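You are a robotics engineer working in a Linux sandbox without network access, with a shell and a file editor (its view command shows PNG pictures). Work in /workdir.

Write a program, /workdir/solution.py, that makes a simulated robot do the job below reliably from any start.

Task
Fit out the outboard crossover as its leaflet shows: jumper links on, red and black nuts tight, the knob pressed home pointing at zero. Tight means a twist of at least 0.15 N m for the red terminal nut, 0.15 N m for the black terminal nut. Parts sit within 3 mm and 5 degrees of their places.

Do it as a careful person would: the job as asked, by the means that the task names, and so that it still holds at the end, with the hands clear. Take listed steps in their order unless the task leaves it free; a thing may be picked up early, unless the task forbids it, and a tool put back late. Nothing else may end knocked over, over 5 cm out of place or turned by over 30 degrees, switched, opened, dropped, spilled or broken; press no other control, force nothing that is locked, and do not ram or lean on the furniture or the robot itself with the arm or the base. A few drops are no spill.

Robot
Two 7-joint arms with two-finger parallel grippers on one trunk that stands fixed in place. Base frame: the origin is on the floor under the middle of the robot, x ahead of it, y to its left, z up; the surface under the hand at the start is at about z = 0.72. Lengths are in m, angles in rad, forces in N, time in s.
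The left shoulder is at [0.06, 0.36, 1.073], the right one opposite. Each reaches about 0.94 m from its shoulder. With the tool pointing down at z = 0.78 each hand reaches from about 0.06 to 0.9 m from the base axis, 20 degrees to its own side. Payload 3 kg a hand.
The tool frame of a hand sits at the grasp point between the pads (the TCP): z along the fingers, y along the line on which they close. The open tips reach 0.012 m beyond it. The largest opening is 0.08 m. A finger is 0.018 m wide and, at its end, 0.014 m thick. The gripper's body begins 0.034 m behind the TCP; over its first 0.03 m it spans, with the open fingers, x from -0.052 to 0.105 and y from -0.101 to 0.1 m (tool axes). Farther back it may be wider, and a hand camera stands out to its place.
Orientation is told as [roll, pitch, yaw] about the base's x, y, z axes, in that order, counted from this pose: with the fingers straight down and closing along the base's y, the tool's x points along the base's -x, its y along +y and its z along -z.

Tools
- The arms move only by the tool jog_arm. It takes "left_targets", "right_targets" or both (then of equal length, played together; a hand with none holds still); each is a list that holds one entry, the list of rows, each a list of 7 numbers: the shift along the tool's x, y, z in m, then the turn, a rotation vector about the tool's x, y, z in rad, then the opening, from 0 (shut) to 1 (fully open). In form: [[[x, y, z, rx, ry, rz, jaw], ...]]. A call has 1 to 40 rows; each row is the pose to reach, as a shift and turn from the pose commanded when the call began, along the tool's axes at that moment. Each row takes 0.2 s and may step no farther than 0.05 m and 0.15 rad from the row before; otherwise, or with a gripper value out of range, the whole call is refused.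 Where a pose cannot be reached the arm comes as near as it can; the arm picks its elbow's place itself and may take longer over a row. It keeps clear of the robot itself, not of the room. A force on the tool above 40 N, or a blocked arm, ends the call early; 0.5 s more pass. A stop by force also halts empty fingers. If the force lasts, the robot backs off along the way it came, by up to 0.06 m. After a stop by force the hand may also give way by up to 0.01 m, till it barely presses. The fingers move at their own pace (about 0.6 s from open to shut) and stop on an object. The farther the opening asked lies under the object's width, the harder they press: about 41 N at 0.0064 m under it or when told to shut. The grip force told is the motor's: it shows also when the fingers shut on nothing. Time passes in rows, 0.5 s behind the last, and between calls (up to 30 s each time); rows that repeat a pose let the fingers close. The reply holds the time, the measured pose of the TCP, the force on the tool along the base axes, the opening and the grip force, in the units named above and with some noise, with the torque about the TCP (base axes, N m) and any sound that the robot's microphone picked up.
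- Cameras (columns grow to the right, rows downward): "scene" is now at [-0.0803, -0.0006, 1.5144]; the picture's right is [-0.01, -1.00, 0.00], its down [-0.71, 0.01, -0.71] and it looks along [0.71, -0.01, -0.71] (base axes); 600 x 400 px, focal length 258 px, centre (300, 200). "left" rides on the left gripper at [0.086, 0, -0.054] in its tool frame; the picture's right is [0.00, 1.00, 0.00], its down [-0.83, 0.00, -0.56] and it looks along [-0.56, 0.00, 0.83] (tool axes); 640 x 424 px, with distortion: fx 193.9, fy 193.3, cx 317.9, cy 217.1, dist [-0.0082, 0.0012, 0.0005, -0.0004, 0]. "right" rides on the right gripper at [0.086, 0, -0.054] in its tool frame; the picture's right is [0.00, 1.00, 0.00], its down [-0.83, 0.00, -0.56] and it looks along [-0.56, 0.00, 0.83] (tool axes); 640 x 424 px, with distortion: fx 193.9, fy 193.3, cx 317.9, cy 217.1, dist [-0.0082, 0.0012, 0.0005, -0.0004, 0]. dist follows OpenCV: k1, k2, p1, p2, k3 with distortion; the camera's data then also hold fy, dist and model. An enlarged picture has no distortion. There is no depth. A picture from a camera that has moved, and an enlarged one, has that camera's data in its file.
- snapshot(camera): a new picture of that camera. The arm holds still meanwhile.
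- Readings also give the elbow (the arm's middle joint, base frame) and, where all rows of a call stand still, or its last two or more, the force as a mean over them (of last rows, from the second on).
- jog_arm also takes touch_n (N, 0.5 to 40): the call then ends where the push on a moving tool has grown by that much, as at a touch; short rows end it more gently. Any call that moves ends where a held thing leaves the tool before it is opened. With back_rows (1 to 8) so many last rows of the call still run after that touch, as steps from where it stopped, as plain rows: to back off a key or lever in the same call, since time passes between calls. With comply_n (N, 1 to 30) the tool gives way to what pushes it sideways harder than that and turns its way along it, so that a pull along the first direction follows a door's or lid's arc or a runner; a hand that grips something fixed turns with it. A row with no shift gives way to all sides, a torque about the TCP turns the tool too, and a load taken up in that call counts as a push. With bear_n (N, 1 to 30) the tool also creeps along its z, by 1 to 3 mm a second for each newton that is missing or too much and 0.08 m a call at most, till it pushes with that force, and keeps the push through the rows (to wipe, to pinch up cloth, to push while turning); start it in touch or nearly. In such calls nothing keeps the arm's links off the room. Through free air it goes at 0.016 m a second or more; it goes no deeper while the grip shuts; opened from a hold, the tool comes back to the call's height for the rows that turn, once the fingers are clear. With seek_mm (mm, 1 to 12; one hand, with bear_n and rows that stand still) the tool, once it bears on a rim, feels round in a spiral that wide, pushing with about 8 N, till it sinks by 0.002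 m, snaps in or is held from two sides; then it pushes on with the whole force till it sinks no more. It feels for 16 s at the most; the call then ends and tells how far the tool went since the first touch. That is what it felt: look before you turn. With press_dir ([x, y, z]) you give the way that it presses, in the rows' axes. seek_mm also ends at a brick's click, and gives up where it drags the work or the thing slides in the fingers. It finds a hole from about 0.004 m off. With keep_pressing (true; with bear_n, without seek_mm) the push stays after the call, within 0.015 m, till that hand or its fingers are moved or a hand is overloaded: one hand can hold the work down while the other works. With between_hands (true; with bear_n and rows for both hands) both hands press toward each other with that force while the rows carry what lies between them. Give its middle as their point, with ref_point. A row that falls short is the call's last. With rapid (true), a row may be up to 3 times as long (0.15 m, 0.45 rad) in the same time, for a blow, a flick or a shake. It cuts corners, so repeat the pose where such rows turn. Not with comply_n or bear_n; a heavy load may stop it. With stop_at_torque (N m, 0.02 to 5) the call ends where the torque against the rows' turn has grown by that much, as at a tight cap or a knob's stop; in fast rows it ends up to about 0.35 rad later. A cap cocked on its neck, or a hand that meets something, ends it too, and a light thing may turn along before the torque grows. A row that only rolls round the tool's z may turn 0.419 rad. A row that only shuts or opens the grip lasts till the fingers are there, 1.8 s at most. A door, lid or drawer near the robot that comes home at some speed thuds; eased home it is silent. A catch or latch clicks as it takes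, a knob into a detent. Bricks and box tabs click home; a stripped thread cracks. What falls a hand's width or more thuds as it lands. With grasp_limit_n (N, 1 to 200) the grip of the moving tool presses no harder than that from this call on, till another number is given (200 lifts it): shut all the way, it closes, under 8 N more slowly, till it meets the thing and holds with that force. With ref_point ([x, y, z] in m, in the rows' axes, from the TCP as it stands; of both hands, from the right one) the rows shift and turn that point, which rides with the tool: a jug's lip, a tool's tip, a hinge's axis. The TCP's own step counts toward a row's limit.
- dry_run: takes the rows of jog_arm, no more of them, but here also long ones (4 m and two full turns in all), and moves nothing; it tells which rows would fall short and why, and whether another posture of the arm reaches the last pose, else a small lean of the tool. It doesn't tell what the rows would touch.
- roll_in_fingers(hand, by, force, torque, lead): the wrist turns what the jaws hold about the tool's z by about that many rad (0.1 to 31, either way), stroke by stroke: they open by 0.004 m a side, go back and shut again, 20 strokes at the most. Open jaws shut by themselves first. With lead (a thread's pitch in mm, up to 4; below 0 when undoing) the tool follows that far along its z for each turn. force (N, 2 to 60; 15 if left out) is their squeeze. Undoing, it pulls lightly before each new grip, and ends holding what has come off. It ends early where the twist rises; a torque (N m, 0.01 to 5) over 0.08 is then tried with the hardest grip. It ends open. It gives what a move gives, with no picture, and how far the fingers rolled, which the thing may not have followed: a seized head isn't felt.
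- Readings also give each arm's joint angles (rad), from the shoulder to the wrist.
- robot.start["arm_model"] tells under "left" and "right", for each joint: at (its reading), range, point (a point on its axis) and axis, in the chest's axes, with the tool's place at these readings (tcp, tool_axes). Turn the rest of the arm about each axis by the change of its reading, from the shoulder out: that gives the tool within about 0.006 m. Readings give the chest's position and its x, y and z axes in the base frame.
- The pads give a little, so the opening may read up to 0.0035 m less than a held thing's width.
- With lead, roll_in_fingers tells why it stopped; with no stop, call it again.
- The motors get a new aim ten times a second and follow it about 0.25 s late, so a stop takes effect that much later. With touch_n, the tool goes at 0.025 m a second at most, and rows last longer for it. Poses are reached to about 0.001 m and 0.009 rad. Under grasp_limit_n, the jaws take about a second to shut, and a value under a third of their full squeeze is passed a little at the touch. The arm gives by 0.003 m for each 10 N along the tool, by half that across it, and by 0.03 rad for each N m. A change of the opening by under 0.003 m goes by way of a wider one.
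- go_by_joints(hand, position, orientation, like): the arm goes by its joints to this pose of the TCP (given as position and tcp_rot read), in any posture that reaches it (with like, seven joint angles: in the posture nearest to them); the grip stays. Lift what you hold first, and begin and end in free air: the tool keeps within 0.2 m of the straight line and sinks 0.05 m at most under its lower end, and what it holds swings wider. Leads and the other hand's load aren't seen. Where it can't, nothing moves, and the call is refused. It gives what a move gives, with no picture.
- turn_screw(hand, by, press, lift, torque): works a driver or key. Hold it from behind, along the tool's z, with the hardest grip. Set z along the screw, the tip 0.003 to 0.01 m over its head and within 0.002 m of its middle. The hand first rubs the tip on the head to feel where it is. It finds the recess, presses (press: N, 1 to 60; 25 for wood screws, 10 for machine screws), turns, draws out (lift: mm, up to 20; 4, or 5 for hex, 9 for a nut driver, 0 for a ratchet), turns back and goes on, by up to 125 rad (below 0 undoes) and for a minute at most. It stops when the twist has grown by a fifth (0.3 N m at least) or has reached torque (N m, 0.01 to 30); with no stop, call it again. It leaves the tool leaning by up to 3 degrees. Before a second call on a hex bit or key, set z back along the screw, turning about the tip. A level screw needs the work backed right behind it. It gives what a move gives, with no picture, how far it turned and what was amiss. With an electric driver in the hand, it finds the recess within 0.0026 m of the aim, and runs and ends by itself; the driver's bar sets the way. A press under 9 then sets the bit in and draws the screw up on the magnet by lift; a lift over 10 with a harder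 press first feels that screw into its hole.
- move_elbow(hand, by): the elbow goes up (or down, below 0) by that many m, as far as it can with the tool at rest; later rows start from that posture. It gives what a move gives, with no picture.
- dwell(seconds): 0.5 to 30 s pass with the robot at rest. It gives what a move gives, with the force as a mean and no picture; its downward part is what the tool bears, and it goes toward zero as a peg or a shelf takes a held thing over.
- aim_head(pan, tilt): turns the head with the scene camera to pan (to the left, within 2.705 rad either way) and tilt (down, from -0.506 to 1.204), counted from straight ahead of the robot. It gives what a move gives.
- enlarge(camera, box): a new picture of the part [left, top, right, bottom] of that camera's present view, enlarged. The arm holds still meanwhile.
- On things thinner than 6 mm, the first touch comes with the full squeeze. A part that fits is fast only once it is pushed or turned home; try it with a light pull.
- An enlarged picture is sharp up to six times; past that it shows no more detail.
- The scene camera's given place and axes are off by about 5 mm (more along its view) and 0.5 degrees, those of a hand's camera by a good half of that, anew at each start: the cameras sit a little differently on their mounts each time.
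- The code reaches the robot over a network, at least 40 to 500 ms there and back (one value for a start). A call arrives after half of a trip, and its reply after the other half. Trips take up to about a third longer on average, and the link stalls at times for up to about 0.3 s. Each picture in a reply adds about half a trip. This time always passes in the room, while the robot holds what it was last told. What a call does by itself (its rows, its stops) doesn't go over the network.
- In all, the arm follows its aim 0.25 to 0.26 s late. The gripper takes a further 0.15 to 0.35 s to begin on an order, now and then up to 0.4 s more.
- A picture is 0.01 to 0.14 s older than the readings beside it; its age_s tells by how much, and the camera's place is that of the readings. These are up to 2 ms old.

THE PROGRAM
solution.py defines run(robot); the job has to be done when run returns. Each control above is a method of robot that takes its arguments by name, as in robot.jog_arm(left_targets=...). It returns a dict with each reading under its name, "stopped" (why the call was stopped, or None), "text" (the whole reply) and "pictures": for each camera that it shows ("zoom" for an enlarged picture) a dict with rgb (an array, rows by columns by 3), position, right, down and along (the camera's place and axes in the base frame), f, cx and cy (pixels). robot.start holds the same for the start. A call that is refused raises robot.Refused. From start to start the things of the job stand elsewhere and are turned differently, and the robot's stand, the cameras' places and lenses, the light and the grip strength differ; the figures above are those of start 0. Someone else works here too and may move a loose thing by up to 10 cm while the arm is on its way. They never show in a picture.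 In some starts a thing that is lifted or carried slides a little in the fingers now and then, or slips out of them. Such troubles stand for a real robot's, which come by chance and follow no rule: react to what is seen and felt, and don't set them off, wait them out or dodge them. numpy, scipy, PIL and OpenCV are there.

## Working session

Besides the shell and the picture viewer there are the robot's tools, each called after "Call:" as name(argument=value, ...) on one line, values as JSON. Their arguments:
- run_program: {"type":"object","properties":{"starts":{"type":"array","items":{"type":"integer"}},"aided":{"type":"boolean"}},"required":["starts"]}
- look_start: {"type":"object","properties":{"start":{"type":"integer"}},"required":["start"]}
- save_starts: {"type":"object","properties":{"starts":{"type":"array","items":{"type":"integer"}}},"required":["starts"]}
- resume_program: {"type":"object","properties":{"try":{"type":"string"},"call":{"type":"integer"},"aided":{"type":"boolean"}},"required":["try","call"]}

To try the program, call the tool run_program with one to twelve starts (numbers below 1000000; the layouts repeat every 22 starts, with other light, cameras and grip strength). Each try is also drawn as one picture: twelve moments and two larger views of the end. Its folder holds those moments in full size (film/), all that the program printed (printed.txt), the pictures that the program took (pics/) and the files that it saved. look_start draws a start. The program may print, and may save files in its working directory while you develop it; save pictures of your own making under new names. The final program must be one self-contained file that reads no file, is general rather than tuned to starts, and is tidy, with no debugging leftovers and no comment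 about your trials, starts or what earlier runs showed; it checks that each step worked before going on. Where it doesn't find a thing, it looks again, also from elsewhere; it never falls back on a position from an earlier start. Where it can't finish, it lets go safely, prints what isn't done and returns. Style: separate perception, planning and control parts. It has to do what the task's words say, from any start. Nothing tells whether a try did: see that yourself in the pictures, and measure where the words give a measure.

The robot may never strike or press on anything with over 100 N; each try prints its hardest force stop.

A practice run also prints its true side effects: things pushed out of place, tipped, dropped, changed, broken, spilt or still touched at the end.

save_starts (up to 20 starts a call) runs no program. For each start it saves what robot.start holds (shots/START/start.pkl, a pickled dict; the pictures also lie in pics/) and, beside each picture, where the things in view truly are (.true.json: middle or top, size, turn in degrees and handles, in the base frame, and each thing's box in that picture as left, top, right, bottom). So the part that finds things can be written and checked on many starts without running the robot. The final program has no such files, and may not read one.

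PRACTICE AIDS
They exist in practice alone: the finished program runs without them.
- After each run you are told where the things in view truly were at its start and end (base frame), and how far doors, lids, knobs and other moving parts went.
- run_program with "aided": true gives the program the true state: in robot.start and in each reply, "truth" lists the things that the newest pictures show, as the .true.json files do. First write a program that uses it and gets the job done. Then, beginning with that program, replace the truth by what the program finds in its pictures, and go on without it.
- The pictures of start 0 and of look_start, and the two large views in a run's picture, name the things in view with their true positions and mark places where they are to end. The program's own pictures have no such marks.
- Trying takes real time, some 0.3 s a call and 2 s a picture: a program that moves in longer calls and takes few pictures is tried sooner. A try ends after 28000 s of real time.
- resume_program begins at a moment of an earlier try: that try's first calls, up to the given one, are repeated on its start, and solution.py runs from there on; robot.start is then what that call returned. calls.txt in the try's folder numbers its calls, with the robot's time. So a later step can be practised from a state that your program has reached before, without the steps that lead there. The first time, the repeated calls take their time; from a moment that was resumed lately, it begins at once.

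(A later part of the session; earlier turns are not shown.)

```bash
cd /workdir/dev; cat src/40_plan.py
```

```text
# ======================================================================================
# Planning: reach, clearance, grasps, routes and places to move things to
# ======================================================================================

SIDES = ("left", "right")
SHOULDERS = {"left": np.array([0.06, 0.36, 1.073]), "right": np.array([0.06, -0.36, 1.073])}
WRIST_MIDDLE = {"left": -0.785, "right": 0.785}     # of the hand's yaw, counted from the arm's bearing
WRIST_TURN = 2.65                                   # usable either way from that middle
EASY_SPAN, FULL_SPAN = 0.708, 0.717                 # from shoulder to wrist
WRIST_BACK, WRIST_ASIDE = 0.207, 0.088
FINGERTIP = 0.012
FINGERS_DOWN = np.diag([-1.0, 1.0, -1.0, 1.0])
TRAVEL_Z = PLATE_Z + 0.06
LEANS = (0, -0.15, 0.15, -0.3, 0.3, -0.45, 0.45, 0.6, 0.75)
FINGER_PLAY = 0.016                                 # by which the jaws open wider than a part


@dataclass(frozen=True, eq=False)
class Stance:
    """A hand's pose with a level closing line. The yaw is not wrapped, as the wrist's turn is limited."""
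    position: np.ndarray
    yaw: float
    lean: float = 0.0       # about the closing line; above 0 the camera's side rises

    @cached_property
    def pose(self):
        return make_pose(self.position, self.yaw, (0, self.lean, 0)) @ FINGERS_DOWN

    def shifted(self, x=0.0, y=0.0, z=0.0):
        return replace(self, position=self.position + (x, y, z))

    def at_height(self, z):
        return self.shifted(z=z - self.position[2])

    def backed_off(self, distance):
        return self.shifted(*(-distance * self.pose[:3, 2]))

    def toward(self, other, share):
        return Stance(*(a + share * (b - a) for a, b in
                        ((self.position, other.position), (self.yaw, other.yaw), (self.lean, other.lean))))


PARKED = {side: Stance(np.array([0.38, y, 1.13]), 0.0) for side, y in zip(SIDES, (0.33, -0.33))}


def other_side(side):
    return SIDES[1 - SIDES.index(side)]


def bearing(side, position):
    return float(np.arctan2(position[1] - SHOULDERS[side][1], position[0] - SHOULDERS[side][0]))


def middle_yaw(side, position):
    return bearing(side, position) + WRIST_MIDDLE[side]


def stance_at(side, position, yaw, lean=0.0):
    """The stance with that yaw, unwrapped to lie nearest to the middle of the wrist's range."""
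    middle = middle_yaw(side, position)
    return Stance(np.array(position, float), middle + wrap(yaw - middle), lean)


def stance_of(side, pose):
    yaw = np.arctan2(-pose[0, 1], pose[1, 1])
    return stance_at(side, pose[:3, 3], yaw, float(np.arctan2(-pose[:2, 2] @ heading(yaw), -pose[2, 2])))


def span_needed(side, stance):
    return length(wrist_point(side, stance) - SHOULDERS[side])


def wrist_point(side, stance):
    axis = stance.pose[:3, 2]
    flange = stance.position - WRIST_BACK * axis
    away = flange - SHOULDERS[side]
    return flange - WRIST_ASIDE * unit(away - (away @ axis) * axis)


def on_own_side(side, points):
    """Whether the hand can go there without coming near the other, parked arm."""
    return points[..., 1] * np.sign(SHOULDERS[side][1]) > -0.08 - 0.7 * np.maximum(points[..., 0] - 0.4, 0)


def reaches(side, stance):
    return (abs(stance.yaw - middle_yaw(side, stance.position)) <= WRIST_TURN and on_own_side(side, stance.position)
            and span_needed(side, stance) < (FULL_SPAN if abs(stance.lean) > 0.5 else EASY_SPAN + 0.003))


def reaches_down(side, points, spare=0.0):
    """Whether the hand gets to these points with its fingers straight down."""
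    offset = points - SHOULDERS[side]
    span = np.hypot(length(offset[..., :2]) - WRIST_ASIDE, offset[..., 2] + WRIST_BACK)
    return (span < EASY_SPAN - spare) & on_own_side(side, points)


def nearest_upright(side, stance):
    """The stance with the fingers straight down, drawn in toward the shoulder until it is in reach."""
    stance = replace(stance, lean=0.0)
    inward = -0.005 * heading(bearing(side, stance.position))
    for _ in range(100):
        if reaches_down(side, stance.position, 0.005):
            break
        stance = stance.shifted(*inward)
    return stance


def finger_points(gap):
    """Points on the fingers' lower and outer faces, in the tool frame."""
    profile = ((0, FINGERTIP), (0.007, FINGERTIP), (0.0145, FINGERTIP), (0.021, -0.005), (0.028, -0.022))
    return np.array([(x, s * (gap / 2 + y), z) for x in (-0.009, 0, 0.009) for s in (-1, 1) for y, z in profile])


GRIPPER_POINTS = np.vstack([
    grid(np.linspace(-0.022, 0.022, 3), np.linspace(-0.103, 0.103, 15), [-0.033]),
    grid([-0.033, 0.033], np.linspace(-0.103, 0.103, 15), [-0.045, -0.075]),
    grid([-0.055, -0.04], [-0.02, 0, 0.02], [-0.039]),
    grid(np.linspace(0.05, 0.11, 5), [-0.022, 0, 0.022], [-0.042]),
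    np.c_[0.06 * heading(np.arange(12) * np.pi / 6).T, np.full(12, -0.11)]])
UNDER_BALL = np.array([(0, 0, -1)] + [(*(r * heading(a)), -np.sqrt(1 - r * r))
                                      for r in (0.6, 1.0) for a in np.arange(8) * np.pi / 4])


def arm_points(side, stance):
    """Points on the underside of the gripper's body, the wrist and the forearm."""
    wrist = wrist_point(side, stance)
    inward = unit(SHOULDERS[side] - wrist)
    balls = [stance.position - WRIST_BACK * stance.pose[:3, 2], wrist, wrist + 0.07 * inward, wrist + 0.14 * inward]
    return np.vstack([transform(stance.pose, GRIPPER_POINTS), *(ball + 0.072 * UNDER_BALL for ball in balls)])


def outside(pose, half, points):
    """Level distance of points from a rectangle round the pose."""
    local = (points[..., :2] - pose[:2, 3]) @ pose[:2, :2]
    return length(np.maximum(np.abs(local) - half, 0))


def distance_to_part(part, points):
    if part.kind is LINK:
        return outside(part.pose, LINK_HALF, points)
    return np.maximum(length(points[..., :2] - part.xy) - part.kind.width / 2, 0)


@dataclass
class World:
    """What is known to stand on the bench."""
    box: np.ndarray = None
    leaflet: np.ndarray = None
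    bench: BenchMap = None
    parts: list = field(default_factory=list)
    fitted: list = field(default_factory=list)

    def with_box_shifted(self, shift):
        return replace(self, box=make_pose(shift) @ self.box)

    def leaflet_height(self, points, margin=0.01):
        if self.leaflet is None:
            return np.full(points.shape[:-1], BENCH_Z)
        x, y = np.moveaxis((points[..., :2] - self.leaflet[:2, 3]) @ self.leaflet[:2, :2], -1, 0)
        under = (np.abs(y) < LEAFLET_HALF + 2 * margin) & (x < 0.4)
        return BENCH_Z + under * np.clip((x + margin) * LEAFLET_SLOPE, 0, LEAFLET_HEIGHT + margin)

    def height(self, points, ignored=None):
        """How high things stand at each point's place, with a margin round them."""
        height = self.leaflet_height(points)
        terminals = self.box @ make_pose(((RED_X + BLACK_X) / 2, 0, 0))
        tops = [(outside(self.box, BOX_HALF, points), PLATE_Z),
                (outside(terminals, (0.043, 0.041), points), PLATE_Z + 0.028),
                (outside(self.box @ make_pose((*SHAFT_XY, 0)), (KNOB_RADIUS,) * 2, points), PLATE_Z + 0.024)]
        tops += [(distance_to_part(part, points), BENCH_Z + part.kind.height) for part in self.parts if part is not ignored]
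        for distance, top in tops:
            height = np.maximum(height, np.where(distance < 0.005, top, BENCH_Z))
        return height

    def clearance(self, points, ignored=None):
        return float((points[:, 2] - self.height(points, ignored)).min())


@dataclass
class Grasp:
    side: str
    stance: Stance
    width: float
    ready: bool         # whether the part can be fitted as it is held
    cost: float


def grasp_options(side, part, only_ready):
    """Each (stance, width, ready) in which the pads would close on the part."""
    kind = part.kind
    if kind is LINK:
        turns = [(yaw_of(part.pose) + k * np.pi / 2, kind.width if k % 2 else 2 * HAT_HALF, k % 2 == 1) for k in range(4)]
    else:
        turns = [(bearing(side, part.xy) + yaw, kind.width, True) for yaw in np.arange(24) * np.pi / 12]
    for lean, (yaw, width, ready) in product((0,) if only_ready else LEANS, turns):
        pad = stance_at(side, (*part.xy, part.pose[2, 3] + kind.grip_z - 0.006), yaw, lean)
        stance = pad.backed_off(0.006)
        lowest = transform(stance.pose, finger_points(width))[:, 2].min()
        yield stance.shifted(z=max(0, part.pose[2, 3] + 0.0035 - lowest)), width, ready and lean == 0


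def stance_cost(world, side, stance, width, ignored=None):
    """How awkward it is for the open hand to stand there; None where it cannot."""
    if not reaches(side, stance):
        return None
    if world.clearance(transform(stance.pose, finger_points(width + FINGER_PLAY)), ignored) < 0.002:
        return None
    body = arm_points(side, stance)
    clearance = world.clearance(body, ignored)
    if clearance < 0.005:
        return None
    over_clutter = world.bench.cluttered(body[body[:, 2] < BENCH_Z + 0.075]).sum()
    stretch = max(span_needed(side, stance) - EASY_SPAN + 0.003, 0)
    return 2 * abs(stance.lean) + 20 * max(0.025 - clearance, 0) + 0.02 * over_clutter + 40 * stretch


def stances_for_site(side, site, box, grip, height):
    """The stances that put a part, held at `grip`, over its site with its underside at `height`."""
    spins = {LINK: (0, np.pi), KNOB: (0,)}.get(site.kind, np.arange(24) * np.pi / 12)
    stances = []
    for spin in spins:
        goal = site.pose(box, height) @ make_pose(yaw=spin)
        stance = stance_of(side, goal @ inverse(grip))
        if site.kind in NUTS or abs(stance.lean) < 0.025:
            stance = replace(stance, lean=0.0)
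        stances.append(stance.shifted(*(goal[:3, 3] - (stance.pose @ grip)[:3, 3])))
    return [stance for stance in stances if reaches(side, stance)]


def works_at(world, side, site):
    """Whether the arm reaches a site from above."""
    return bool(reaches_down(side, site.pose(world.box, 0.02)[:3, 3], 0.003))


def plan_grasp(world, part, site=None, sides=SIDES, only_ready=False):
    """The best grasp of a part, or None. It is `ready` if that arm can go on to fit it at the site."""
    best = None
    for side in sides:
        if length(part.pose[:3, 3] - SHOULDERS[side]) > 0.97:
            continue
        serves = site is not None and works_at(world, side, site)
        for stance, width, ready in grasp_options(side, part, only_ready):
            if only_ready and not (ready and serves):
                continue
            cost = stance_cost(world, side, stance, width, part)
            if cost is None:
                continue
            ready = ready and serves
            if ready and part.kind not in NUTS:
                grip = inverse(stance.pose) @ part.pose
                goals = stances_for_site(side, site, world.box, grip, site.kind.pin_top)
                ready = any(abs(goal.yaw - middle_yaw(side, goal.position)) < WRIST_TURN - 0.15 for goal in goals)
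            turn = abs(stance.yaw - bearing(side, part.xy))
            cost += 3 * (not ready) + 0.1 * turn + length(part.xy - SHOULDERS[side][:2])
            if (ready or not only_ready) and (best is None or cost < best.cost):
                best = Grasp(side, stance, width, ready, cost)
    return best


def plan_route(world, side, start, goal):
    """Stances from start to goal: up, across above all that stands there, and down."""
    for level in (TRAVEL_Z, TRAVEL_Z + 0.04, TRAVEL_Z + 0.1, BENCH_Z + LEAFLET_HEIGHT + 0.06):
        up, down = (stance.at_height(max(stance.position[2], level)) for stance in (start, goal))
        across = [up, down]
        if abs(start.lean - goal.lean) > 0.05 or abs(start.lean) > 0.05 and abs(start.yaw - goal.yaw) > 0.4:
            across = [up, nearest_upright(side, up), nearest_upright(side, down), down]
        samples = [a.toward(b, share) for a, b in zip(across, across[1:]) for share in np.linspace(0, 1, 16)]
        if min(world.clearance(arm_points(side, stance)) for stance in samples) > 0.01:
            break
    return [*across, goal]


def plan_set_down(world, part, grasp, accept):
    """The nearest shift that brings a held part to a free place that `accept` takes; or None."""
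    shifts = level_shifts(0.45, 0.015)
    shifts = shifts[np.argsort(length(shifts))][1:]
    reach = LINK_HALF[1] if part.kind is LINK else part.kind.width / 2
    places = part.pose[:3, 3] + shifts
    free = (world.bench.room_at(places) > reach + 0.025) & (outside(world.box, BOX_HALF, places) > reach + 0.025)
    others = [other for other in world.parts if other is not part]
    for other in others:
        free &= distance_to_part(other, places) > reach + 0.022
    for shift in shifts[free]:
        moved = Part(part.kind, make_pose(shift) @ part.pose)
        then = replace(world, parts=[*others, moved])
        if stance_cost(then, grasp.side, grasp.stance.shifted(*shift), grasp.width, moved) is None:
            continue
        nudged = [Part(part.kind, make_pose(nudge) @ moved.pose) for nudge in (0 * shift, -0.006 * unit(shift))]
        if all(accept(replace(world, parts=[*others, place]), place) for place in nudged):
            return shift
    return None


def plan_lift(world, side, part, start, goal):
    """How high a held part has to be lifted to pass over all that lies between two stances."""
    outline = transform(part.pose, np.vstack(part.kind.shape.hulls))
    points = np.vstack([outline, transform(start.pose, finger_points(part.kind.width)), arm_points(side, start)])
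    way = np.linspace(0, 1, 25)[:, None, None] * (goal.position - start.position)
    return 0.006 - min(world.clearance((points + way).reshape(-1, 3), part), 0)


def in_the_way(box, shift, part):
    """Whether the sliding box would meet the part, or end too near it to pick it up."""
    outline = transform(part.pose, np.vstack(part.kind.shape.hulls))
    passing = min(outside(box, BOX_HALF, outline - share * shift).min() for share in np.linspace(0.2, 1, 6))
    before, after = (outside(box, BOX_HALF, part.xy - share * shift[:2]) for share in (0, 1))
    return passing < 0.01 or after < min(0.045, before - 0.003)


def box_shift_costs(world, todo, shifts):
    """For each shift of the box: the way slid, and the sites and parts then not shared by one arm."""
    cost = 0.5 * length(shifts) + 0.03 * (length(shifts) > 0)
    for site in todo:
        places = site.pose(world.box, 0.02)[:3, 3] + shifts
        serves = {side: reaches_down(side, places, 0.003 + 0.008 * (length(shifts) > 0)) for side in SIDES}
        cost += (2.0 if site is todo[0] else 0.1) * ~(serves["left"] | serves["right"])
        parts = [part for part in world.parts if part.kind is site.kind]
        for part in parts:
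            takers = [serves[side] for side in SIDES if reaches_down(side, part.pose[:3, 3] + (0, 0, 0.02))]
            if takers:
                cost += (0.15 if site.kind is todo[0].kind else 0.07) / len(parts) * ~np.any(takers, 0)
    rim = transform(world.box, grid(np.linspace(-1, 1, 9) * BOX_HALF[0], np.linspace(-1, 1, 7) * BOX_HALF[1], [0]))
    rims = rim + shifts[:, None]
    cost += 10 * (world.bench.room_at(rims).min(1) < min(0.015, world.bench.room_at(rim).min()))
    return cost + 10 * (world.leaflet_height(rims).max(1) > world.leaflet_height(rim).max())


def plan_box_shift(world, todo):
    """Where to slide the box for the sites still to do: (shift, grasp, parts in its way), or None."""
    shifts = level_shifts(0.2, 0.01).round(3)
    costs = box_shift_costs(world, todo, shifts)
    wanted = [part for part in world.parts if part.kind is todo[0].kind]
    stranded = [] if any(plan_grasp(world, part) for part in wanted) else [
        part for part in wanted if plan_grasp(world.with_box_shifted((9, 0, 0)), part)]
    lowest, best = np.inf, None
    for index in np.argsort(costs)[:600]:
        shift, cost = shifts[index], costs[index]
        if cost >= min(lowest, 10):
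            break
        if not shift.any():
            lowest, best = (lowest, best) if stranded else (cost, None)
            continue
        blocking = [part for part in world.parts if in_the_way(world.box, shift, part)]
        cost += 0.15 * len(blocking)
        if cost >= lowest or stranded and not plan_grasp(world.with_box_shifted(shift), stranded[0]):
            continue
        grasp = plan_box_grasp(world, shift)
        if grasp and all(plan_grasp(world, part) for part in blocking):
            lowest, best = cost, (shift, grasp, blocking)
    return best


def plan_box_grasp(world, shift):
    """A grasp by which to slide the box: across two bare posts, or on a fitted link's hat."""
    holds = [((site.x, 0), np.pi / 2, LINK.width) for site in world.fitted if site.kind is LINK]
    bare = [np.array((site.x, site.y)) for site in SITES if site.kind in NUTS and site not in world.fitted]
    holds += [((a + b) / 2, np.pi / 2 * (a[1] == b[1]), length(a - b) + 2 * POST_RADIUS)
              for a, b in combinations(bare, 2) if (a == b).any()]
    options = []
    for (xy, yaw, width), side, flip, lean in product(holds, SIDES, (0, np.pi), LEANS):
        pad = stance_at(side, transform(world.box, (*xy, 0.017 + 0.006 * abs(lean))), yaw_of(world.box) + yaw + flip, lean)
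        lever = abs(np.cross(pad.position - world.box[:3, 3], unit(shift))[2])
        cost = abs(lean) + 3 * lever + 0.3 * (width < 0.03) + 0.03 * abs(pad.yaw - bearing(side, pad.position))
        options.append(Grasp(side, pad.backed_off(0.006), width, False, cost))
    for grasp in sorted(options, key=lambda option: option.cost):
        ends = ((world, grasp.stance), (world.with_box_shifted(shift), grasp.stance.shifted(*shift)))
        if all(reaches(grasp.side, stance) and then.clearance(arm_points(grasp.side, stance)) > 0.004 for then, stance in ends):
            return grasp
    return None


@dataclass
class Action:
    """With a part and no shift: fit it. With both: move the part. With only a shift: slide the box."""
    grasp: Grasp
    part: Part = None
    shift: np.ndarray = None


def plan_move(world, part, site, accepts):
    """An action that moves a part to where the first possible one of `accepts` holds; or None."""
    grasps = sorted(filter(None, (plan_grasp(world, part, site, [side]) for side in SIDES)), key=lambda grasp: grasp.cost)
    for accept, grasp in product(accepts, grasps):
        shift = plan_set_down(world, part, grasp, accept)
        if shift is not None:
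            return Action(grasp, part, shift)
    return None


def plan_action(world, todo):
    """What to do next toward the first of the sites still to do; None if nothing would help."""
    site = todo[0]
    parts = [part for part in world.parts if part.kind is site.kind]
    actions = [Action(plan_grasp(world, part, site, only_ready=True), part) for part in parts]
    if any(action.grasp for action in actions):
        return min((action for action in actions if action.grasp), key=lambda action: action.grasp.cost)

    sliding = plan_box_shift(world, todo)
    if sliding:
        shift, grasp, blocking = sliding
        after = world.with_box_shifted(shift)
        cut_off = [part for part in world.parts if not plan_grasp(after, part) and plan_grasp(world, part)]
        for part in blocking + cut_off:
            goal = next((other for other in todo if other.kind is part.kind), None)
            accepts = [lambda then, moved, ready=ready: not in_the_way(world.box, shift, moved)
                       and plan_grasp(then.with_box_shifted(shift), moved, goal, only_ready=ready) for ready in (True, False)]
            action = plan_move(world, part, goal, accepts)
            if action:
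                return action
        return Action(grasp, shift=shift)

    serving = [side for side in SIDES if works_at(world, side, site)]
    accepts = [lambda then, moved: plan_grasp(then, moved, site, serving, only_ready=True),
               lambda then, moved: all(plan_grasp(then, moved, None, [side]) for side in SIDES)]
    return next(filter(None, (plan_move(world, part, site, accepts) for part in parts)), None)
```

```bash
cd /workdir/dev; cat src/50_control.py; cat dev.py
```

```text
# ======================================================================================
# Control: the arms, their grippers and the cameras
# ======================================================================================

FULL_OPENING = 0.08
ROW_TURN, ROW_ROLL = 0.13, 0.4
FREE_STEP, CARRY_STEP, GENTLE_STEP = 0.04, 0.025, 0.004
FULL_GRIP = 200
HAND_VIEW = (640, 424, 193.9, (317.9, 217.1))       # width, height, focal length, centre
HAND_MOUNT = make_pose((0.086, 0, -0.054), turn=(0, -0.597, 0)) @ make_pose(yaw=np.pi / 2)


class Dropped(Trouble):
    """The part is no longer between the fingers."""


def crop_round(pixels, size, smallest):
    """The [left, top, right, bottom] of the view's shape that holds the pixels and lies in the view."""
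    size = np.array(size, float)
    low, high = np.clip(pixels.min(0), 0, size), np.clip(pixels.max(0), 0, size)
    half = size / 2 * np.clip(((high - low) / size).max(), smallest, 1)
    middle = np.clip((low + high) / 2, half, size - half)
    return [int(round(value)) for value in (*(middle - half), *(middle + half))]


class Rig:
    """The robot, with its latest readings."""

    def __init__(self, robot):
        self.robot, self.reading = robot, robot.start
        self.arms = {side: Arm(self, side) for side in SIDES}

    def call(self, control, **arguments):
        try:
            reply = getattr(self.robot, control)(**arguments)
        except self.robot.Refused as refusal:
            raise Trouble(f"{control} was refused: {refusal}") from refusal
        if "left_position" in reply:
            self.reading = reply
        return reply

    def scene_picture(self, points):
        """The scene camera's view of the points, joined from four enlarged pictures."""
        def placed(shot, rgb):
            pose = make_pose(shot["position"])
            pose[:3, :3] = np.c_[shot["right"], shot["down"], shot["along"]]
            return Picture(rgb, pose, shot["f"], (shot["cx"], shot["cy"]))

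        whole = self.call("snapshot", camera="scene")["pictures"]["scene"]
        view = placed(whole, whole["rgb"])
        left, top, right, _ = crop_round(view.project(points), view.size, 1 / 3)
        width = (right - left) // 6 * 3
        height = width * 2 // 3
        tiles = [[self.call("enlarge", camera="scene", box=[u, v, u + width, v + height])["pictures"]["zoom"]
                  for u in (left, left + width)] for v in (top, top + height)]
        return placed(tiles[0][0], np.vstack([np.hstack([tile["rgb"] for tile in row]) for row in tiles]))


class Arm:
    def __init__(self, rig, side):
        self.rig, self.side = rig, side
        self.opening = FULL_OPENING
        self.mount, self.calibrated = HAND_MOUNT, False
        self.held = None        # the part in the fingers

    def read(self, name):
        return self.rig.reading[f"{self.side}_{name}"]

    @property
    def pose(self):
        pose = make_pose(self.read("position"))
        pose[:3, :3] = Rotation.from_euler("xyz", self.read("tcp_rot")).as_matrix()
        return pose @ FINGERS_DOWN

    @property
    def stance(self):
        return stance_of(self.side, self.pose)

    @property
    def gap(self):
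        return self.read("finger_gap")

    def jog(self, steps, **options):
        """Play rows of shift and turn at the present opening; why the call stopped, or None."""
        rows = [[*map(float, step), self.opening / FULL_OPENING] for step in steps]
        stopped = self.rig.call("jog_arm", **{f"{self.side}_targets": [rows]}, **options)["stopped"]
        if self.held and (self.gap < 0.004 or "left the tool" in (stopped or "")):
            name, self.held = self.held.kind.name, None
            raise Dropped(f"the {name} slipped out of the fingers")
        return stopped

    def follow(self, stances, step, **options):
        """Go straight from stance to stance; why the move stopped early, or None."""
        path = []
        for start, end in zip([self.stance, *stances], stances):
            turn = np.hypot(end.yaw - start.yaw, end.lean - start.lean)
            rows = max(length(end.position - start.position) / step, turn / ROW_TURN)
            if rows > 0.02 or end is stances[-1]:
                count = max(1, int(np.ceil(rows)))
                path += [start.toward(end, (k + 1) / count) for k in range(count)]
        path.append(path[-1])
        while path:
            origin, yaw, steps = inverse(self.pose), self.stance.yaw, []
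            while path and len(steps) < 40 and (not steps or abs(path[0].yaw - yaw) < 2.6):
                local = origin @ path.pop(0).pose
                steps.append([*local[:3, 3], *Rotation.from_matrix(local[:3, :3]).as_rotvec()])
            stopped = self.jog(steps, **options)
            if stopped:
                return stopped
        return None

    def error(self, stance):
        """By how much the hand misses a stance, counting a turn by its effect 0.05 m away."""
        local = inverse(self.pose) @ stance.pose
        return max(length(local[:3, 3]), 0.05 * Rotation.from_matrix(local[:3, :3]).magnitude())

    def move(self, *stances, step=None, **options):
        """A move through free air, which has to arrive."""
        stopped = self.follow(stances, step or (CARRY_STEP if self.held else FREE_STEP), **options)
        if not stopped and self.error(stances[-1]) > 0.004:
            stopped = self.follow(stances[-1:], CARRY_STEP, **options)
        if stopped or self.error(stances[-1]) > 0.004:
            raise Trouble(f"the {self.side} hand did not arrive: {stopped or 'out of reach'}")

    def settle(self, stance, tolerance=0.0004):
        for _ in range(4):
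            if self.error(stance) < tolerance:
                break
            self.move(stance, step=0.015)

    def feel(self, stance, force, step=GENTLE_STEP):
        """Go toward a stance until the hand pushes with that force; whether it met anything."""
        return self.follow([stance], step, touch_n=force) is not None

    def open(self, gap):
        self.opening, self.held = min(gap, FULL_OPENING), None
        self.jog([np.zeros(6)])

    def shut(self, force=FULL_GRIP):
        self.opening = 0.0
        self.jog([np.zeros(6)], grasp_limit_n=force)

    def grasp(self, width, force=FULL_GRIP):
        """Shut the fingers on a thing of that width."""
        self.shut(force)
        if abs(self.gap - width) > 0.003:
            self.jog([np.zeros(6)] * 3)
        if abs(self.gap - width) > 0.003:
            raise Trouble(f"the fingers stopped at {1000 * self.gap:.0f} mm instead of {1000 * width:.0f} mm")

    def roll(self, stance, rate=ROW_ROLL, **options):
        """Turn about the fingers' own line to an upright stance; why it stopped early, or None."""
        step = np.r_[(inverse(self.pose) @ stance.pose)[:3, 3], 0, 0, self.stance.yaw - stance.yaw]
        count = max(1, int(np.ceil(abs(step[5]) / rate)))
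        return self.jog([step * (k + 1) / count for k in range(count)], **options)

    def look(self, points):
        """An enlarged picture of the points, from the hand's camera."""
        self.rig.call("dwell", seconds=0.5)
        *size, focal, centre = HAND_VIEW
        camera = self.pose @ self.mount
        local = transform(inverse(camera), points)
        pixels = centre + focal * local[:, :2] / np.maximum(local[:, 2:], 0.01)
        shot = self.rig.call("enlarge", camera=self.side, box=crop_round(pixels, size, 1 / 6))["pictures"]["zoom"]
        return Picture(shot["rgb"], camera, shot["f"], (shot["cx"], shot["cy"]), (hand_shape(self.gap), self.pose))

    def look_round(self, point, radius):
        """An enlarged picture that shows a ball round the point."""
        axes = (self.pose @ self.mount)[:3, :2].T
        return self.look(np.asarray(point) + radius * np.vstack([axes, -axes]))
# ---- development hooks (not part of the program)
import pickle, time, traceback, builtins
np.set_printoptions(precision=4, suppress=True, linewidth=220)
_T0 = time.time(); _META = []; _STATE = {'pics': 0, 'calls': 0, 'time': 0}
def _log(*a):
    with open('log.txt', 'a') as f: builtins.print(*a, file=f)
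def print(*a):
    _log('PRINT', *a)
    if not str(a[0]).startswith('Done'): builtins.print(f"[{_STATE['calls']}]", *a)
def _desc(T):
    return 'None' if T is None else f"{(T[:3,3]*1000).round(1)} yaw {np.degrees(yaw_of(T)):.1f} tilt {np.degrees(min(tilt_of(T), np.pi-tilt_of(T))):.1f}"
_call = Rig.call
def _logged_call(self, control, **k):
    r = _call(self, control, **k); _STATE['calls'] += 1
    if 'pictures' in r and 'zoom' in (r['pictures'] or {}): _STATE['pics'] += 1
    if control == 'jog_arm':
        side = 'left' if 'left_targets' in k else 'right'; a = self.arms[side]; s = a.stance
        opt = {n: v for n, v in k.items() if 'targets' not in n}; rows = k[side + '_targets'][0]
        _log(f"  {_STATE['calls']} t{r['time']:.0f} {side[0]} n{len(rows)} {opt or ''} p{(s.position*1000).round(1)} y{s.yaw:.2f} l{s.lean:.3f} gap{a.gap*1000:.1f} g{a.read('grasp_force'):.0f} F{a.read('contact_force')} T{a.read('ft_torque')[2]} {r['stopped'] or ''} {r.get('heard') or ''}")
    return r
Rig.call = _logged_call
_look = Arm.look
def _logged_look(self, points):
    p = _look(self, points); p.index = _STATE['calls']
    _META.append(dict(call=p.index, n=_STATE['pics'], pose=p.pose, focal=p.focal, centre=p.centre + 0.5, gap=self.gap, tool=self.pose, side=self.side))
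    return p
Arm.look = _logged_look
_fit = fit_shape
def fit_shape(pictures, shape, pose, *a, **k):
    f = _fit(pictures, shape, pose, *a, **k)
    name = {id(BOX): 'box', id(LINK.shape): 'link', id(RED_NUT.shape): 'nut', id(KNOB.shape): 'knob'}.get(id(shape))
    _log(f"    fit {name} pic{getattr(pictures[0], 'index', 'S')} s{f.support:.2f} n{f.count} {_desc(f.pose)}")
    _META.append(dict(fit=name, call=getattr(pictures[0], 'index', None), pose=f.pose, start=pose, support=f.support))
    return f
def _trace(owner, name, show=None):
    fn = getattr(owner, name) if owner else globals()[name]
    def wrapped(*a, **k):
        if owner: _log(f"> {name} {[x.name if isinstance(x, Site) else x.side if isinstance(x, Arm) else x.kind.name if isinstance(x, Part) else '' for x in a[1:3]]} call {_STATE['calls']} real {time.time()-_T0:.0f}")
        r = fn(*a, **k)
        if show: _log(f"    = {name} {show(r, a)}")
        return r
    setattr(owner, name, wrapped) if owner else globals().__setitem__(name, wrapped)
for _n in [n for n in vars(Job) if callable(vars(Job)[n]) and n not in ('__init__', 'run', 'advance', 'travel', 'park', 'take', 'nearer_side', 'view_stance', 'note_part', 'stance_over', 'close_in', 'let_go', 'track_box', 'read_scene', 'choose_action', 'calibrate')]: _trace(Job, _n)
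_trace(Job, 'read_scene', lambda r, a: f"box {_desc(a[0].world.box)} leaflet {_desc(a[0].world.leaflet)} " + ' '.join(f"{p.kind.colour}{p.xy.round(3)}" for p in a[0].world.parts))
_trace(Job, 'calibrate', lambda r, a: _desc(inverse(HAND_MOUNT) @ a[1].mount))
_trace(None, 'measure_held', lambda r, a: _desc(r) + ' from ' + _desc(a[3]))
_trace(None, 'measure_on_site', lambda r, a: _desc(r))
_trace(None, 'plan_action', lambda r, a: r and f"{r.grasp.side} {r.part and r.part.kind.name} shift {r.shift} at {r.grasp.stance.position} y{r.grasp.stance.yaw:.2f} l{r.grasp.stance.lean} w{r.grasp.width}")
_run = run
def run(robot):
    try: _run(robot)
    except Exception: _log(traceback.format_exc()); raise
    finally: pickle.dump(_META, open('meta.pkl', 'wb')); _log('real', round(time.time() - _T0), _STATE)
```

```bash
cd /workdir/dev; cat src/60_job.py
```

```text
# ======================================================================================
# The job
# ======================================================================================

WORK_AREA = np.array([(x, s * y, BENCH_Z) for x, y in ((0.2, 0.35), (0.5, 0.55), (1.12, 0.55)) for s in (-1, 1)])
PARTS_RANGE = 0.5           # parts are sought this far from the box
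MOST_TROUBLES, MOST_ACTIONS = 25, 60
TOUCH = 5.0
RUNNING_GRIP, SNUG_TORQUE, TIGHT_TORQUE = 14, 0.10, 0.28
RUNNING_Z = PLATE_Z + SHOULDER_TOP + LINK_HEIGHT + 0.0015 + FINGERTIP     # the tips then clear a link's hat
TIGHTENING_Z = PLATE_Z + 0.028
SEAT_TOLERANCE, POINTER_TOLERANCE = 0.0012, np.radians(2)


class Job:
    def __init__(self, robot):
        self.rig = Rig(robot)
        self.world = World()
        self.scene, self.scene_error = None, None
        self.stale = True       # the world needs a new survey
        self.begun = None       # the site on which a part may already sit
        self.origin = None      # the stance at which the held part was picked up

    @property
    def todo(self):
        return [site for site in SITES if site not in self.world.fitted]

    def run(self):
        troubles = 0
        for _ in range(MOST_ACTIONS):
            if not self.todo or troubles > MOST_TROUBLES:
                break
            try:
                self.advance()
            except Trouble as trouble:
                print(f"Trying again: {trouble}.")
                troubles += 1
                self.recover()

    def advance(self):
        """Do one thing toward the first site that is not done."""
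        if self.stale:
            self.survey()
        site = self.todo[0]
        if self.begun is site:
            return self.resume(site)
        action = self.choose_action()
        arm = self.take(action.grasp.side)
        if action.part is None:
            self.slide_box(arm, action)
        elif action.shift is not None:
            self.move_part(arm, action)
        else:
            grip = self.pick_up(arm, action.part, action.grasp)
            self.put_on(arm, site, grip)
            self.make_fast(arm, site)

    def recover(self):
        """Put back what is held, let go and rise."""
        self.stale = True
        for arm, attempt in product(self.rig.arms.values(), range(2)):
            try:
                if arm.held:
                    self.travel(arm, self.origin.shifted(z=0.015))
                    self.set_down(arm, self.origin)
                elif arm.stance.position[2] < TRAVEL_Z - 0.005:
                    arm.open(arm.gap + 0.01)
                    arm.move(arm.stance.at_height(TRAVEL_Z))
            except Trouble as trouble:
                print(f"While clearing the {arm.side} hand: {trouble}.")

    def finish(self):
        self.recover()
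        for arm in self.rig.arms.values():
            try:
                self.park(arm)
            except Trouble as trouble:
                print(f"While parking: {trouble}.")
        print("Not done: " + ", ".join(site.name for site in self.todo) + "." if self.todo else "All parts are fitted.")

    # ---- getting about

    def travel(self, arm, stance):
        if self.world.box is None:
            arm.move(stance)
        else:
            arm.move(*plan_route(self.world, arm.side, arm.stance, stance))

    def park(self, arm):
        if arm.error(PARKED[arm.side]) > 0.02:
            self.travel(arm, PARKED[arm.side])

    def take(self, side):
        """The arm to work with next; the other one is parked."""
        self.park(self.rig.arms[other_side(side)])
        arm = self.rig.arms[side]
        if not arm.calibrated:
            self.calibrate(arm)
        return arm

    def nearer_side(self, point):
        return min(SIDES, key=lambda side: length(point[:2] - SHOULDERS[side][:2]))

    def view_stance(self, arm, point, z, turn=0.0):
        """The upright stance at that height nearest to being over the point."""
        stance = Stance(np.array([*point[:2], z]), bearing(arm.side, point) + turn)
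        return nearest_upright(arm.side, stance)

    # ---- looking

    def survey(self):
        """Find the box, the leaflet and the loose parts with the scene camera."""
        for arm in self.rig.arms.values():
            self.park(arm)
        self.scene = self.rig.scene_picture(WORK_AREA)
        if self.scene_error is not None:
            self.scene.pose = make_pose(self.scene_error) @ self.scene.pose
        self.read_scene()
        self.stale = False

    def read_scene(self):
        world = self.world
        box = find_box(self.scene, (0.65, 0), 0.4, world.fitted)
        if box is None:
            box = self.search_box()
        world.box = box
        world.parts = [part for part in find_parts(self.scene, box) if length(part.xy - box[:2, 3]) < PARTS_RANGE]
        world.bench = BenchMap(self.scene, box, world.parts)
        if world.leaflet is None:
            world.leaflet = find_leaflet(self.scene, box)

    def search_box(self):
        """Look for the box from above with each hand in turn."""
        for arm in self.rig.arms.values():
            self.travel(arm, PARKED[arm.side].shifted(x=0.2, y=-0.5 * PARKED[arm.side].position[1]))
            box = find_box(arm.look(WORK_AREA), (0.65, 0), 0.4, self.world.fitted)
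            self.park(arm)
            if box is not None:
                return box
        raise Trouble("the box is not to be seen")

    def search_parts(self, kind):
        """Look for parts of a kind from above, on all sides of the box."""
        world = self.world
        for offset in ((0.1, 0.15), (0.1, -0.15), (-0.1, 0.15), (-0.1, -0.15)):
            point = world.box[:3, 3] + (*offset, 0)
            arm = self.take(self.nearer_side(point))
            self.travel(arm, self.view_stance(arm, point + (0.08, 0, 0), BENCH_Z + 0.32))
            for part in find_parts(arm.look_round(point, 0.26), world.box):
                if length(part.xy - world.box[:2, 3]) < PARTS_RANGE:
                    self.note_part(part)
            if any(part.kind is kind for part in world.parts):
                return

    def note_part(self, part):
        """Enter a part in the world, in place of any known part at the same spot."""
        self.world.parts = [other for other in self.world.parts if length(other.xy - part.xy) > 0.018] + [part]

    def calibrate(self, arm):
        """Find how the hand's camera really sits, from three views of the box."""
        world = self.world
        middle = world.box[:3, 3]
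        outward = np.r_[heading(bearing(arm.side, middle)), 0]
        pictures = []
        for turn, ahead, z in ((-1.5, -0.06, 0.14), (0, 0.03, 0.12), (1.5, -0.06, 0.11)):
            self.travel(arm, self.view_stance(arm, middle + ahead * outward, PLATE_Z + z, turn))
            pictures.append(arm.look_round(middle, 0.115))
        box = find_box(pictures[1], middle, 0.05, world.fitted)
        fit = box is not None and fit_box(pictures, box, world.fitted, (0.008, 0.006, 0.004, 0.003, 0.002), calibrate=True)
        if not fit or fit.support < 0.6:
            raise Trouble("the box is not where the scene camera showed it")
        arm.mount, arm.calibrated = inverse(arm.pose) @ pictures[-1].pose, True
        if self.scene_error is None and length(fit.pose[:3, 3] - middle) < 0.03:
            self.scene_error = fit.pose[:3, 3] - middle
            self.scene.pose = make_pose(self.scene_error) @ self.scene.pose
            world.leaflet = None
            self.read_scene()
        world.box = fit.pose

    def track_box(self, arm, others=()):
        """Measure the box from where the hand is. If it is gone, find it again; whether it had stayed."""
        world = self.world
        corners = transform(world.box, grid((-0.1, 0.1), (-0.066, 0.066), [0]))
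        near = arm.stance.position + np.clip(corners - arm.stance.position, -0.09, 0.09)
        picture = arm.look(np.c_[near[:, :2], corners[:, 2]])
        box = best_shift(picture, BOX, world.box, level_shifts(0.008, 0.001), fitted_bodies(world.box, world.fitted))
        fit = fit_box([picture], box, world.fitted, (0.003, 0.002), others)
        if fit.support > 0.55:
            world.box = fit.pose
            return True
        self.travel(arm, self.view_stance(arm, world.box[:3, 3] + (0.05, 0, 0), PLATE_Z + 0.22))
        box = find_box(arm.look_round(world.box[:3, 3], 0.22), world.box[:2, 3], 0.15, world.fitted)
        if box is None:
            raise Trouble("the box is not where it was")
        world.box = box
        return False

    def examine(self, arm, part, grasp=None):
        """Measure a part from close by, and enter what is seen."""
        world = self.world
        upright = grasp and grasp.stance.lean == 0
        self.travel(arm, grasp.stance.at_height(TRAVEL_Z) if upright else self.view_stance(arm, part.xy, TRAVEL_Z))
        world.parts = [other for other in world.parts if other is not part]
        middle = part.pose[:3, 3] + (0, 0, 0.01)
        picture = arm.look_round(middle, 0.05 if part.kind is LINK else 0.035)
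        seen = [other for other in find_parts(picture, world.box) if length(other.xy - part.xy) < 0.03]
        for guess in sorted(seen, key=lambda other: length(other.xy - part.xy))[:1] + [part]:
            found = measure_part(picture, guess, [(BOX, world.box)])
            if found:
                return self.note_part(found)
        raise Trouble(f"the {part.kind.name} is not where it was seen")

    def choose_action(self):
        """The next action, planned on a part that has just been measured."""
        kind = self.todo[0].kind
        if not any(part.kind is kind for part in self.world.parts):
            self.search_parts(kind)
        for _ in range(8):
            action = plan_action(self.world, self.todo)
            unmeasured = [part for part in self.world.parts if part.kind is kind and not part.measured]
            if action and (action.part is None or action.part.measured):
                return action
            if action and not self.rig.arms[action.grasp.side].calibrated:
                self.take(action.grasp.side)
            elif action:
                self.examine(self.take(action.grasp.side), action.part, action.grasp)
            elif unmeasured:
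                self.examine(self.take(self.nearer_side(unmeasured[0].xy)), unmeasured[0])
            else:
                break
        raise Trouble(f"no {kind.name} is to be had")

    def inspect(self, arm, site):
        """The pose in the box's frame of the part on a site, or None if the site is bare."""
        for _ in range(3):
            place = site.pose(self.world.box)[:3, 3]
            stance = nearest_upright(arm.side, Stance(np.array([*place[:2], TRAVEL_Z + 0.01]), arm.stance.yaw))
            self.travel(arm, stance_at(arm.side, stance.position, stance.yaw))
            if self.track_box(arm, [(site.kind.shape, site.pose(self.world.box))]):
                picture = arm.look_round(place + (0, 0, 0.012), 0.045 if site.kind is LINK else 0.026)
                return measure_on_site(picture, site, self.world.box, self.world.fitted)
        raise Trouble("the box cannot be measured")

    # ---- handling loose things

    def close_in(self, arm, grasp, force=FULL_GRIP):
        """Come down on a thing and grasp it."""
        arm.opening = min(grasp.width + FINGER_PLAY, FULL_OPENING)
        self.travel(arm, grasp.stance.backed_off(0.03))
        arm.settle(grasp.stance.backed_off(0.03), 0.0008)
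        if arm.feel(grasp.stance, TOUCH) and arm.error(grasp.stance) > 0.003:
            raise Trouble("the fingers met something on the way down")
        arm.settle(grasp.stance, 0.0007)
        arm.grasp(grasp.width, force)
        for part in self.world.parts:
            part.measured = False

    def pick_up(self, arm, part, grasp):
        """Grasp a part; its pose in the tool frame."""
        self.close_in(arm, grasp)
        arm.held, self.origin = part, grasp.stance
        self.world.parts.remove(part)
        return inverse(grasp.stance.pose) @ part.pose

    def set_down(self, arm, stance):
        arm.feel(stance.shifted(z=-0.004), 3)
        arm.open(arm.gap + 0.01)
        arm.move(arm.stance.backed_off(0.03), step=0.015)

    def move_part(self, arm, action):
        """Carry a part low over the bench to another place."""
        part, start, goal = action.part, action.grasp.stance, action.grasp.stance.shifted(*action.shift)
        self.pick_up(arm, part, action.grasp)
        lift = plan_lift(self.world, arm.side, part, start, goal)
        arm.move(start.shifted(z=lift), goal.shifted(z=lift), step=0.015)
        self.set_down(arm, goal)
        self.note_part(Part(part.kind, make_pose(action.shift) @ part.pose))

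    def slide_box(self, arm, action):
        world, grasp = self.world, action.grasp
        relative = inverse(world.box) @ grasp.stance.pose
        self.travel(arm, self.view_stance(arm, world.box[:3, 3], PLATE_Z + 0.1))
        if not self.track_box(arm):
            raise Trouble("the box has been moved")
        grasp = replace(grasp, stance=stance_of(arm.side, world.box @ relative))
        self.close_in(arm, grasp)
        stopped = arm.follow([grasp.stance.shifted(*action.shift)], 0.008)
        world.box = make_pose((*(arm.stance.position - grasp.stance.position)[:2], 0)) @ world.box
        arm.open(grasp.width + FINGER_PLAY)
        arm.move(arm.stance.backed_off(0.03), step=0.015)
        if stopped:
            raise Trouble(f"the box would not slide: {stopped}")
        self.travel(arm, self.view_stance(arm, world.box[:3, 3], PLATE_Z + 0.1))
        self.track_box(arm)

    # ---- fitting

    def stance_over(self, arm, site, grip, height):
        """The stance nearest to the present yaw that holds the part over its site."""
        stances = stances_for_site(arm.side, site, self.world.box, grip, height)
        if site.kind in NUTS:
            stances = [stance for stance in stances if stance.yaw > middle_yaw(arm.side, stance.position) + 0.4]
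        if not stances:
            raise Trouble(f"the place for {site.name} is out of reach")
        return min(stances, key=lambda stance: abs(stance.yaw - arm.stance.yaw))

    def aim(self, arm, site, grip):
        """Bring the held part just over its post or shaft; its measured pose in the tool frame."""
        kind = site.kind
        for _ in range(4):
            self.travel(arm, self.stance_over(arm, site, grip, kind.pin_top + 0.012))
            if not self.track_box(arm, [(kind.shape, arm.pose @ grip)]):
                continue
            picture = arm.look_round(transform(arm.pose @ grip, (0, 0, 0.005)), 0.036 if kind is LINK else 0.022)
            grip = measure_held(picture, kind, arm.pose, grip)
            if grip is None or tilt_of(FINGERS_DOWN @ grip) > (0.06 if kind in NUTS else 0.15):
                raise Trouble(f"the {kind.name} has turned in the fingers")
            stance = self.stance_over(arm, site, grip, kind.pin_top + 0.012)
            if arm.error(stance) < 0.005:
                arm.move(stance, stance.shifted(z=-0.009), step=0.01)
                arm.settle(stance.shifted(z=-0.009))
                return grip
        raise Trouble(f"the {kind.name} cannot be lined up")

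    def put_on(self, arm, site, grip):
        """Lower the held part onto its site, and keep hold of it."""
        kind = site.kind

        def went_on():
            return (arm.pose @ grip)[2, 3] - PLATE_Z < kind.pin_top - 0.003

        for attempt in range(3):
            grip = self.aim(arm, site, grip)
            self.begun = site
            arm.feel(arm.stance.shifted(z=kind.seat_z - kind.pin_top - 0.006), TOUCH, 0.002)
            if not went_on() and attempt:
                arm.jog([np.zeros(6)] * 2, bear_n=6, seek_mm=3)
            if went_on():
                return
            arm.move(arm.stance.shifted(z=0.012), step=0.01)
        raise Trouble(f"the {kind.name} does not go on")

    def resume(self, site):
        """Go on with a site at which work was broken off."""
        arm = self.take(self.nearer_side(site.pose(self.world.box)[:3, 3]))
        if self.inspect(arm, site) is None:
            self.begun = None
        else:
            self.make_fast(arm, site)

    def make_fast(self, arm, site):
        """Seat the part that is on its site, and check that it sits right."""
        kind = site.kind
        for _ in range(3):
            tight = self.screw_on(arm, site) if kind in NUTS else True
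            if arm.held:
                if kind is KNOB:
                    arm.feel(arm.stance.shifted(z=-0.016), 12, 0.002)
                self.let_go(arm)
            pose = self.inspect(arm, site)
            if pose is None:
                raise Trouble(f"{site.name} is not in its place")
            high = pose[2, 3] - kind.seat_z > SEAT_TOLERANCE or tilt_of(pose) > 0.035
            askew = kind is KNOB and abs(yaw_of(pose)) > POINTER_TOLERANCE
            if tight and not high and not askew:
                self.world.fitted.append(site)
                print(f"Done: {site.name}.")
                return
            if high and kind not in NUTS:
                self.press(arm, site, pose)
            elif askew:
                self.turn_knob(arm, site, pose)
        raise Trouble(f"{site.name} does not sit right")

    def let_go(self, arm):
        arm.open(arm.gap + 0.01)
        arm.move(arm.stance.at_height(TRAVEL_Z), step=0.015)

    def press(self, arm, site, pose):
        """Press a link or the knob home with the shut fingers."""
        top = transform(self.world.box @ pose, (0, 0, site.kind.height + FINGERTIP))
        stance = stance_at(arm.side, top, arm.stance.yaw)
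        arm.opening = 0.0
        self.travel(arm, stance.shifted(z=0.008))
        arm.feel(stance.shifted(z=site.kind.seat_z - pose[2, 3] - 0.008), 20, 0.002)
        self.let_go(arm)

    def turn_knob(self, arm, site, pose):
        place = transform(self.world.box @ pose, (0, 0, KNOB.grip_z))
        error = yaw_of(pose)
        stance = Stance(place, middle_yaw(arm.side, place) + error / 2)
        self.close_in(arm, Grasp(arm.side, stance, KNOB.width, True, 0))
        arm.roll(replace(stance, yaw=stance.yaw - error), 0.03, stop_at_torque=0.15)
        self.let_go(arm)

    def screw_on(self, arm, site):
        """Run a nut down its post and tighten it; whether it took the torque."""
        place = np.array([*site.pose(self.world.box)[:2, 3], RUNNING_Z])
        middle = middle_yaw(arm.side, place)
        start, end = Stance(place + (0, 0, 0.0015), middle + WRIST_TURN - 0.05), Stance(place, middle - WRIST_TURN + 0.05)
        if arm.held:
            arm.held = None
            here = arm.stance
            arm.roll(Stance(np.array([*here.position[:2], max(here.position[2] - 0.0015, RUNNING_Z)]), end.yaw),
                     stop_at_torque=SNUG_TORQUE)
            arm.open(site.kind.width + 0.009)
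        else:
            arm.opening = site.kind.width + 0.009
            self.travel(arm, start.shifted(z=0.02))
            arm.feel(start, TOUCH)
        for _ in range(16):
            arm.roll(start)
            arm.settle(start, 0.0009)
            arm.grasp(site.kind.width, RUNNING_GRIP)
            snug = arm.roll(end, stop_at_torque=SNUG_TORQUE)
            arm.open(site.kind.width + 0.009)
            if snug and self.tighten(arm, site, place):
                self.let_go(arm)
                return True
        self.let_go(arm)
        return False

    def tighten(self, arm, site, place):
        """One slow stroke with a deep, hard grip, across the link; whether the torque was reached."""
        across = middle_yaw(arm.side, place)
        across += wrap(2 * (yaw_of(self.world.box) + np.pi / 2 - across)) / 2
        start = Stance(np.array([*place[:2], TIGHTENING_Z]), across + 0.6)
        arm.roll(start.at_height(RUNNING_Z + 0.0015))
        arm.move(start, step=0.005)
        arm.settle(start, 0.0007)
        arm.grasp(site.kind.width)
        reached = arm.roll(replace(start, yaw=across - 0.6), 0.035, stop_at_torque=TIGHT_TORQUE)
        arm.open(site.kind.width + 0.009)
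        arm.move(arm.stance.at_height(RUNNING_Z + 0.0015), step=0.005)
        return bool(reached)


def run(robot):
    job = Job(robot)
    try:
        job.run()
    finally:
        job.finish()
```

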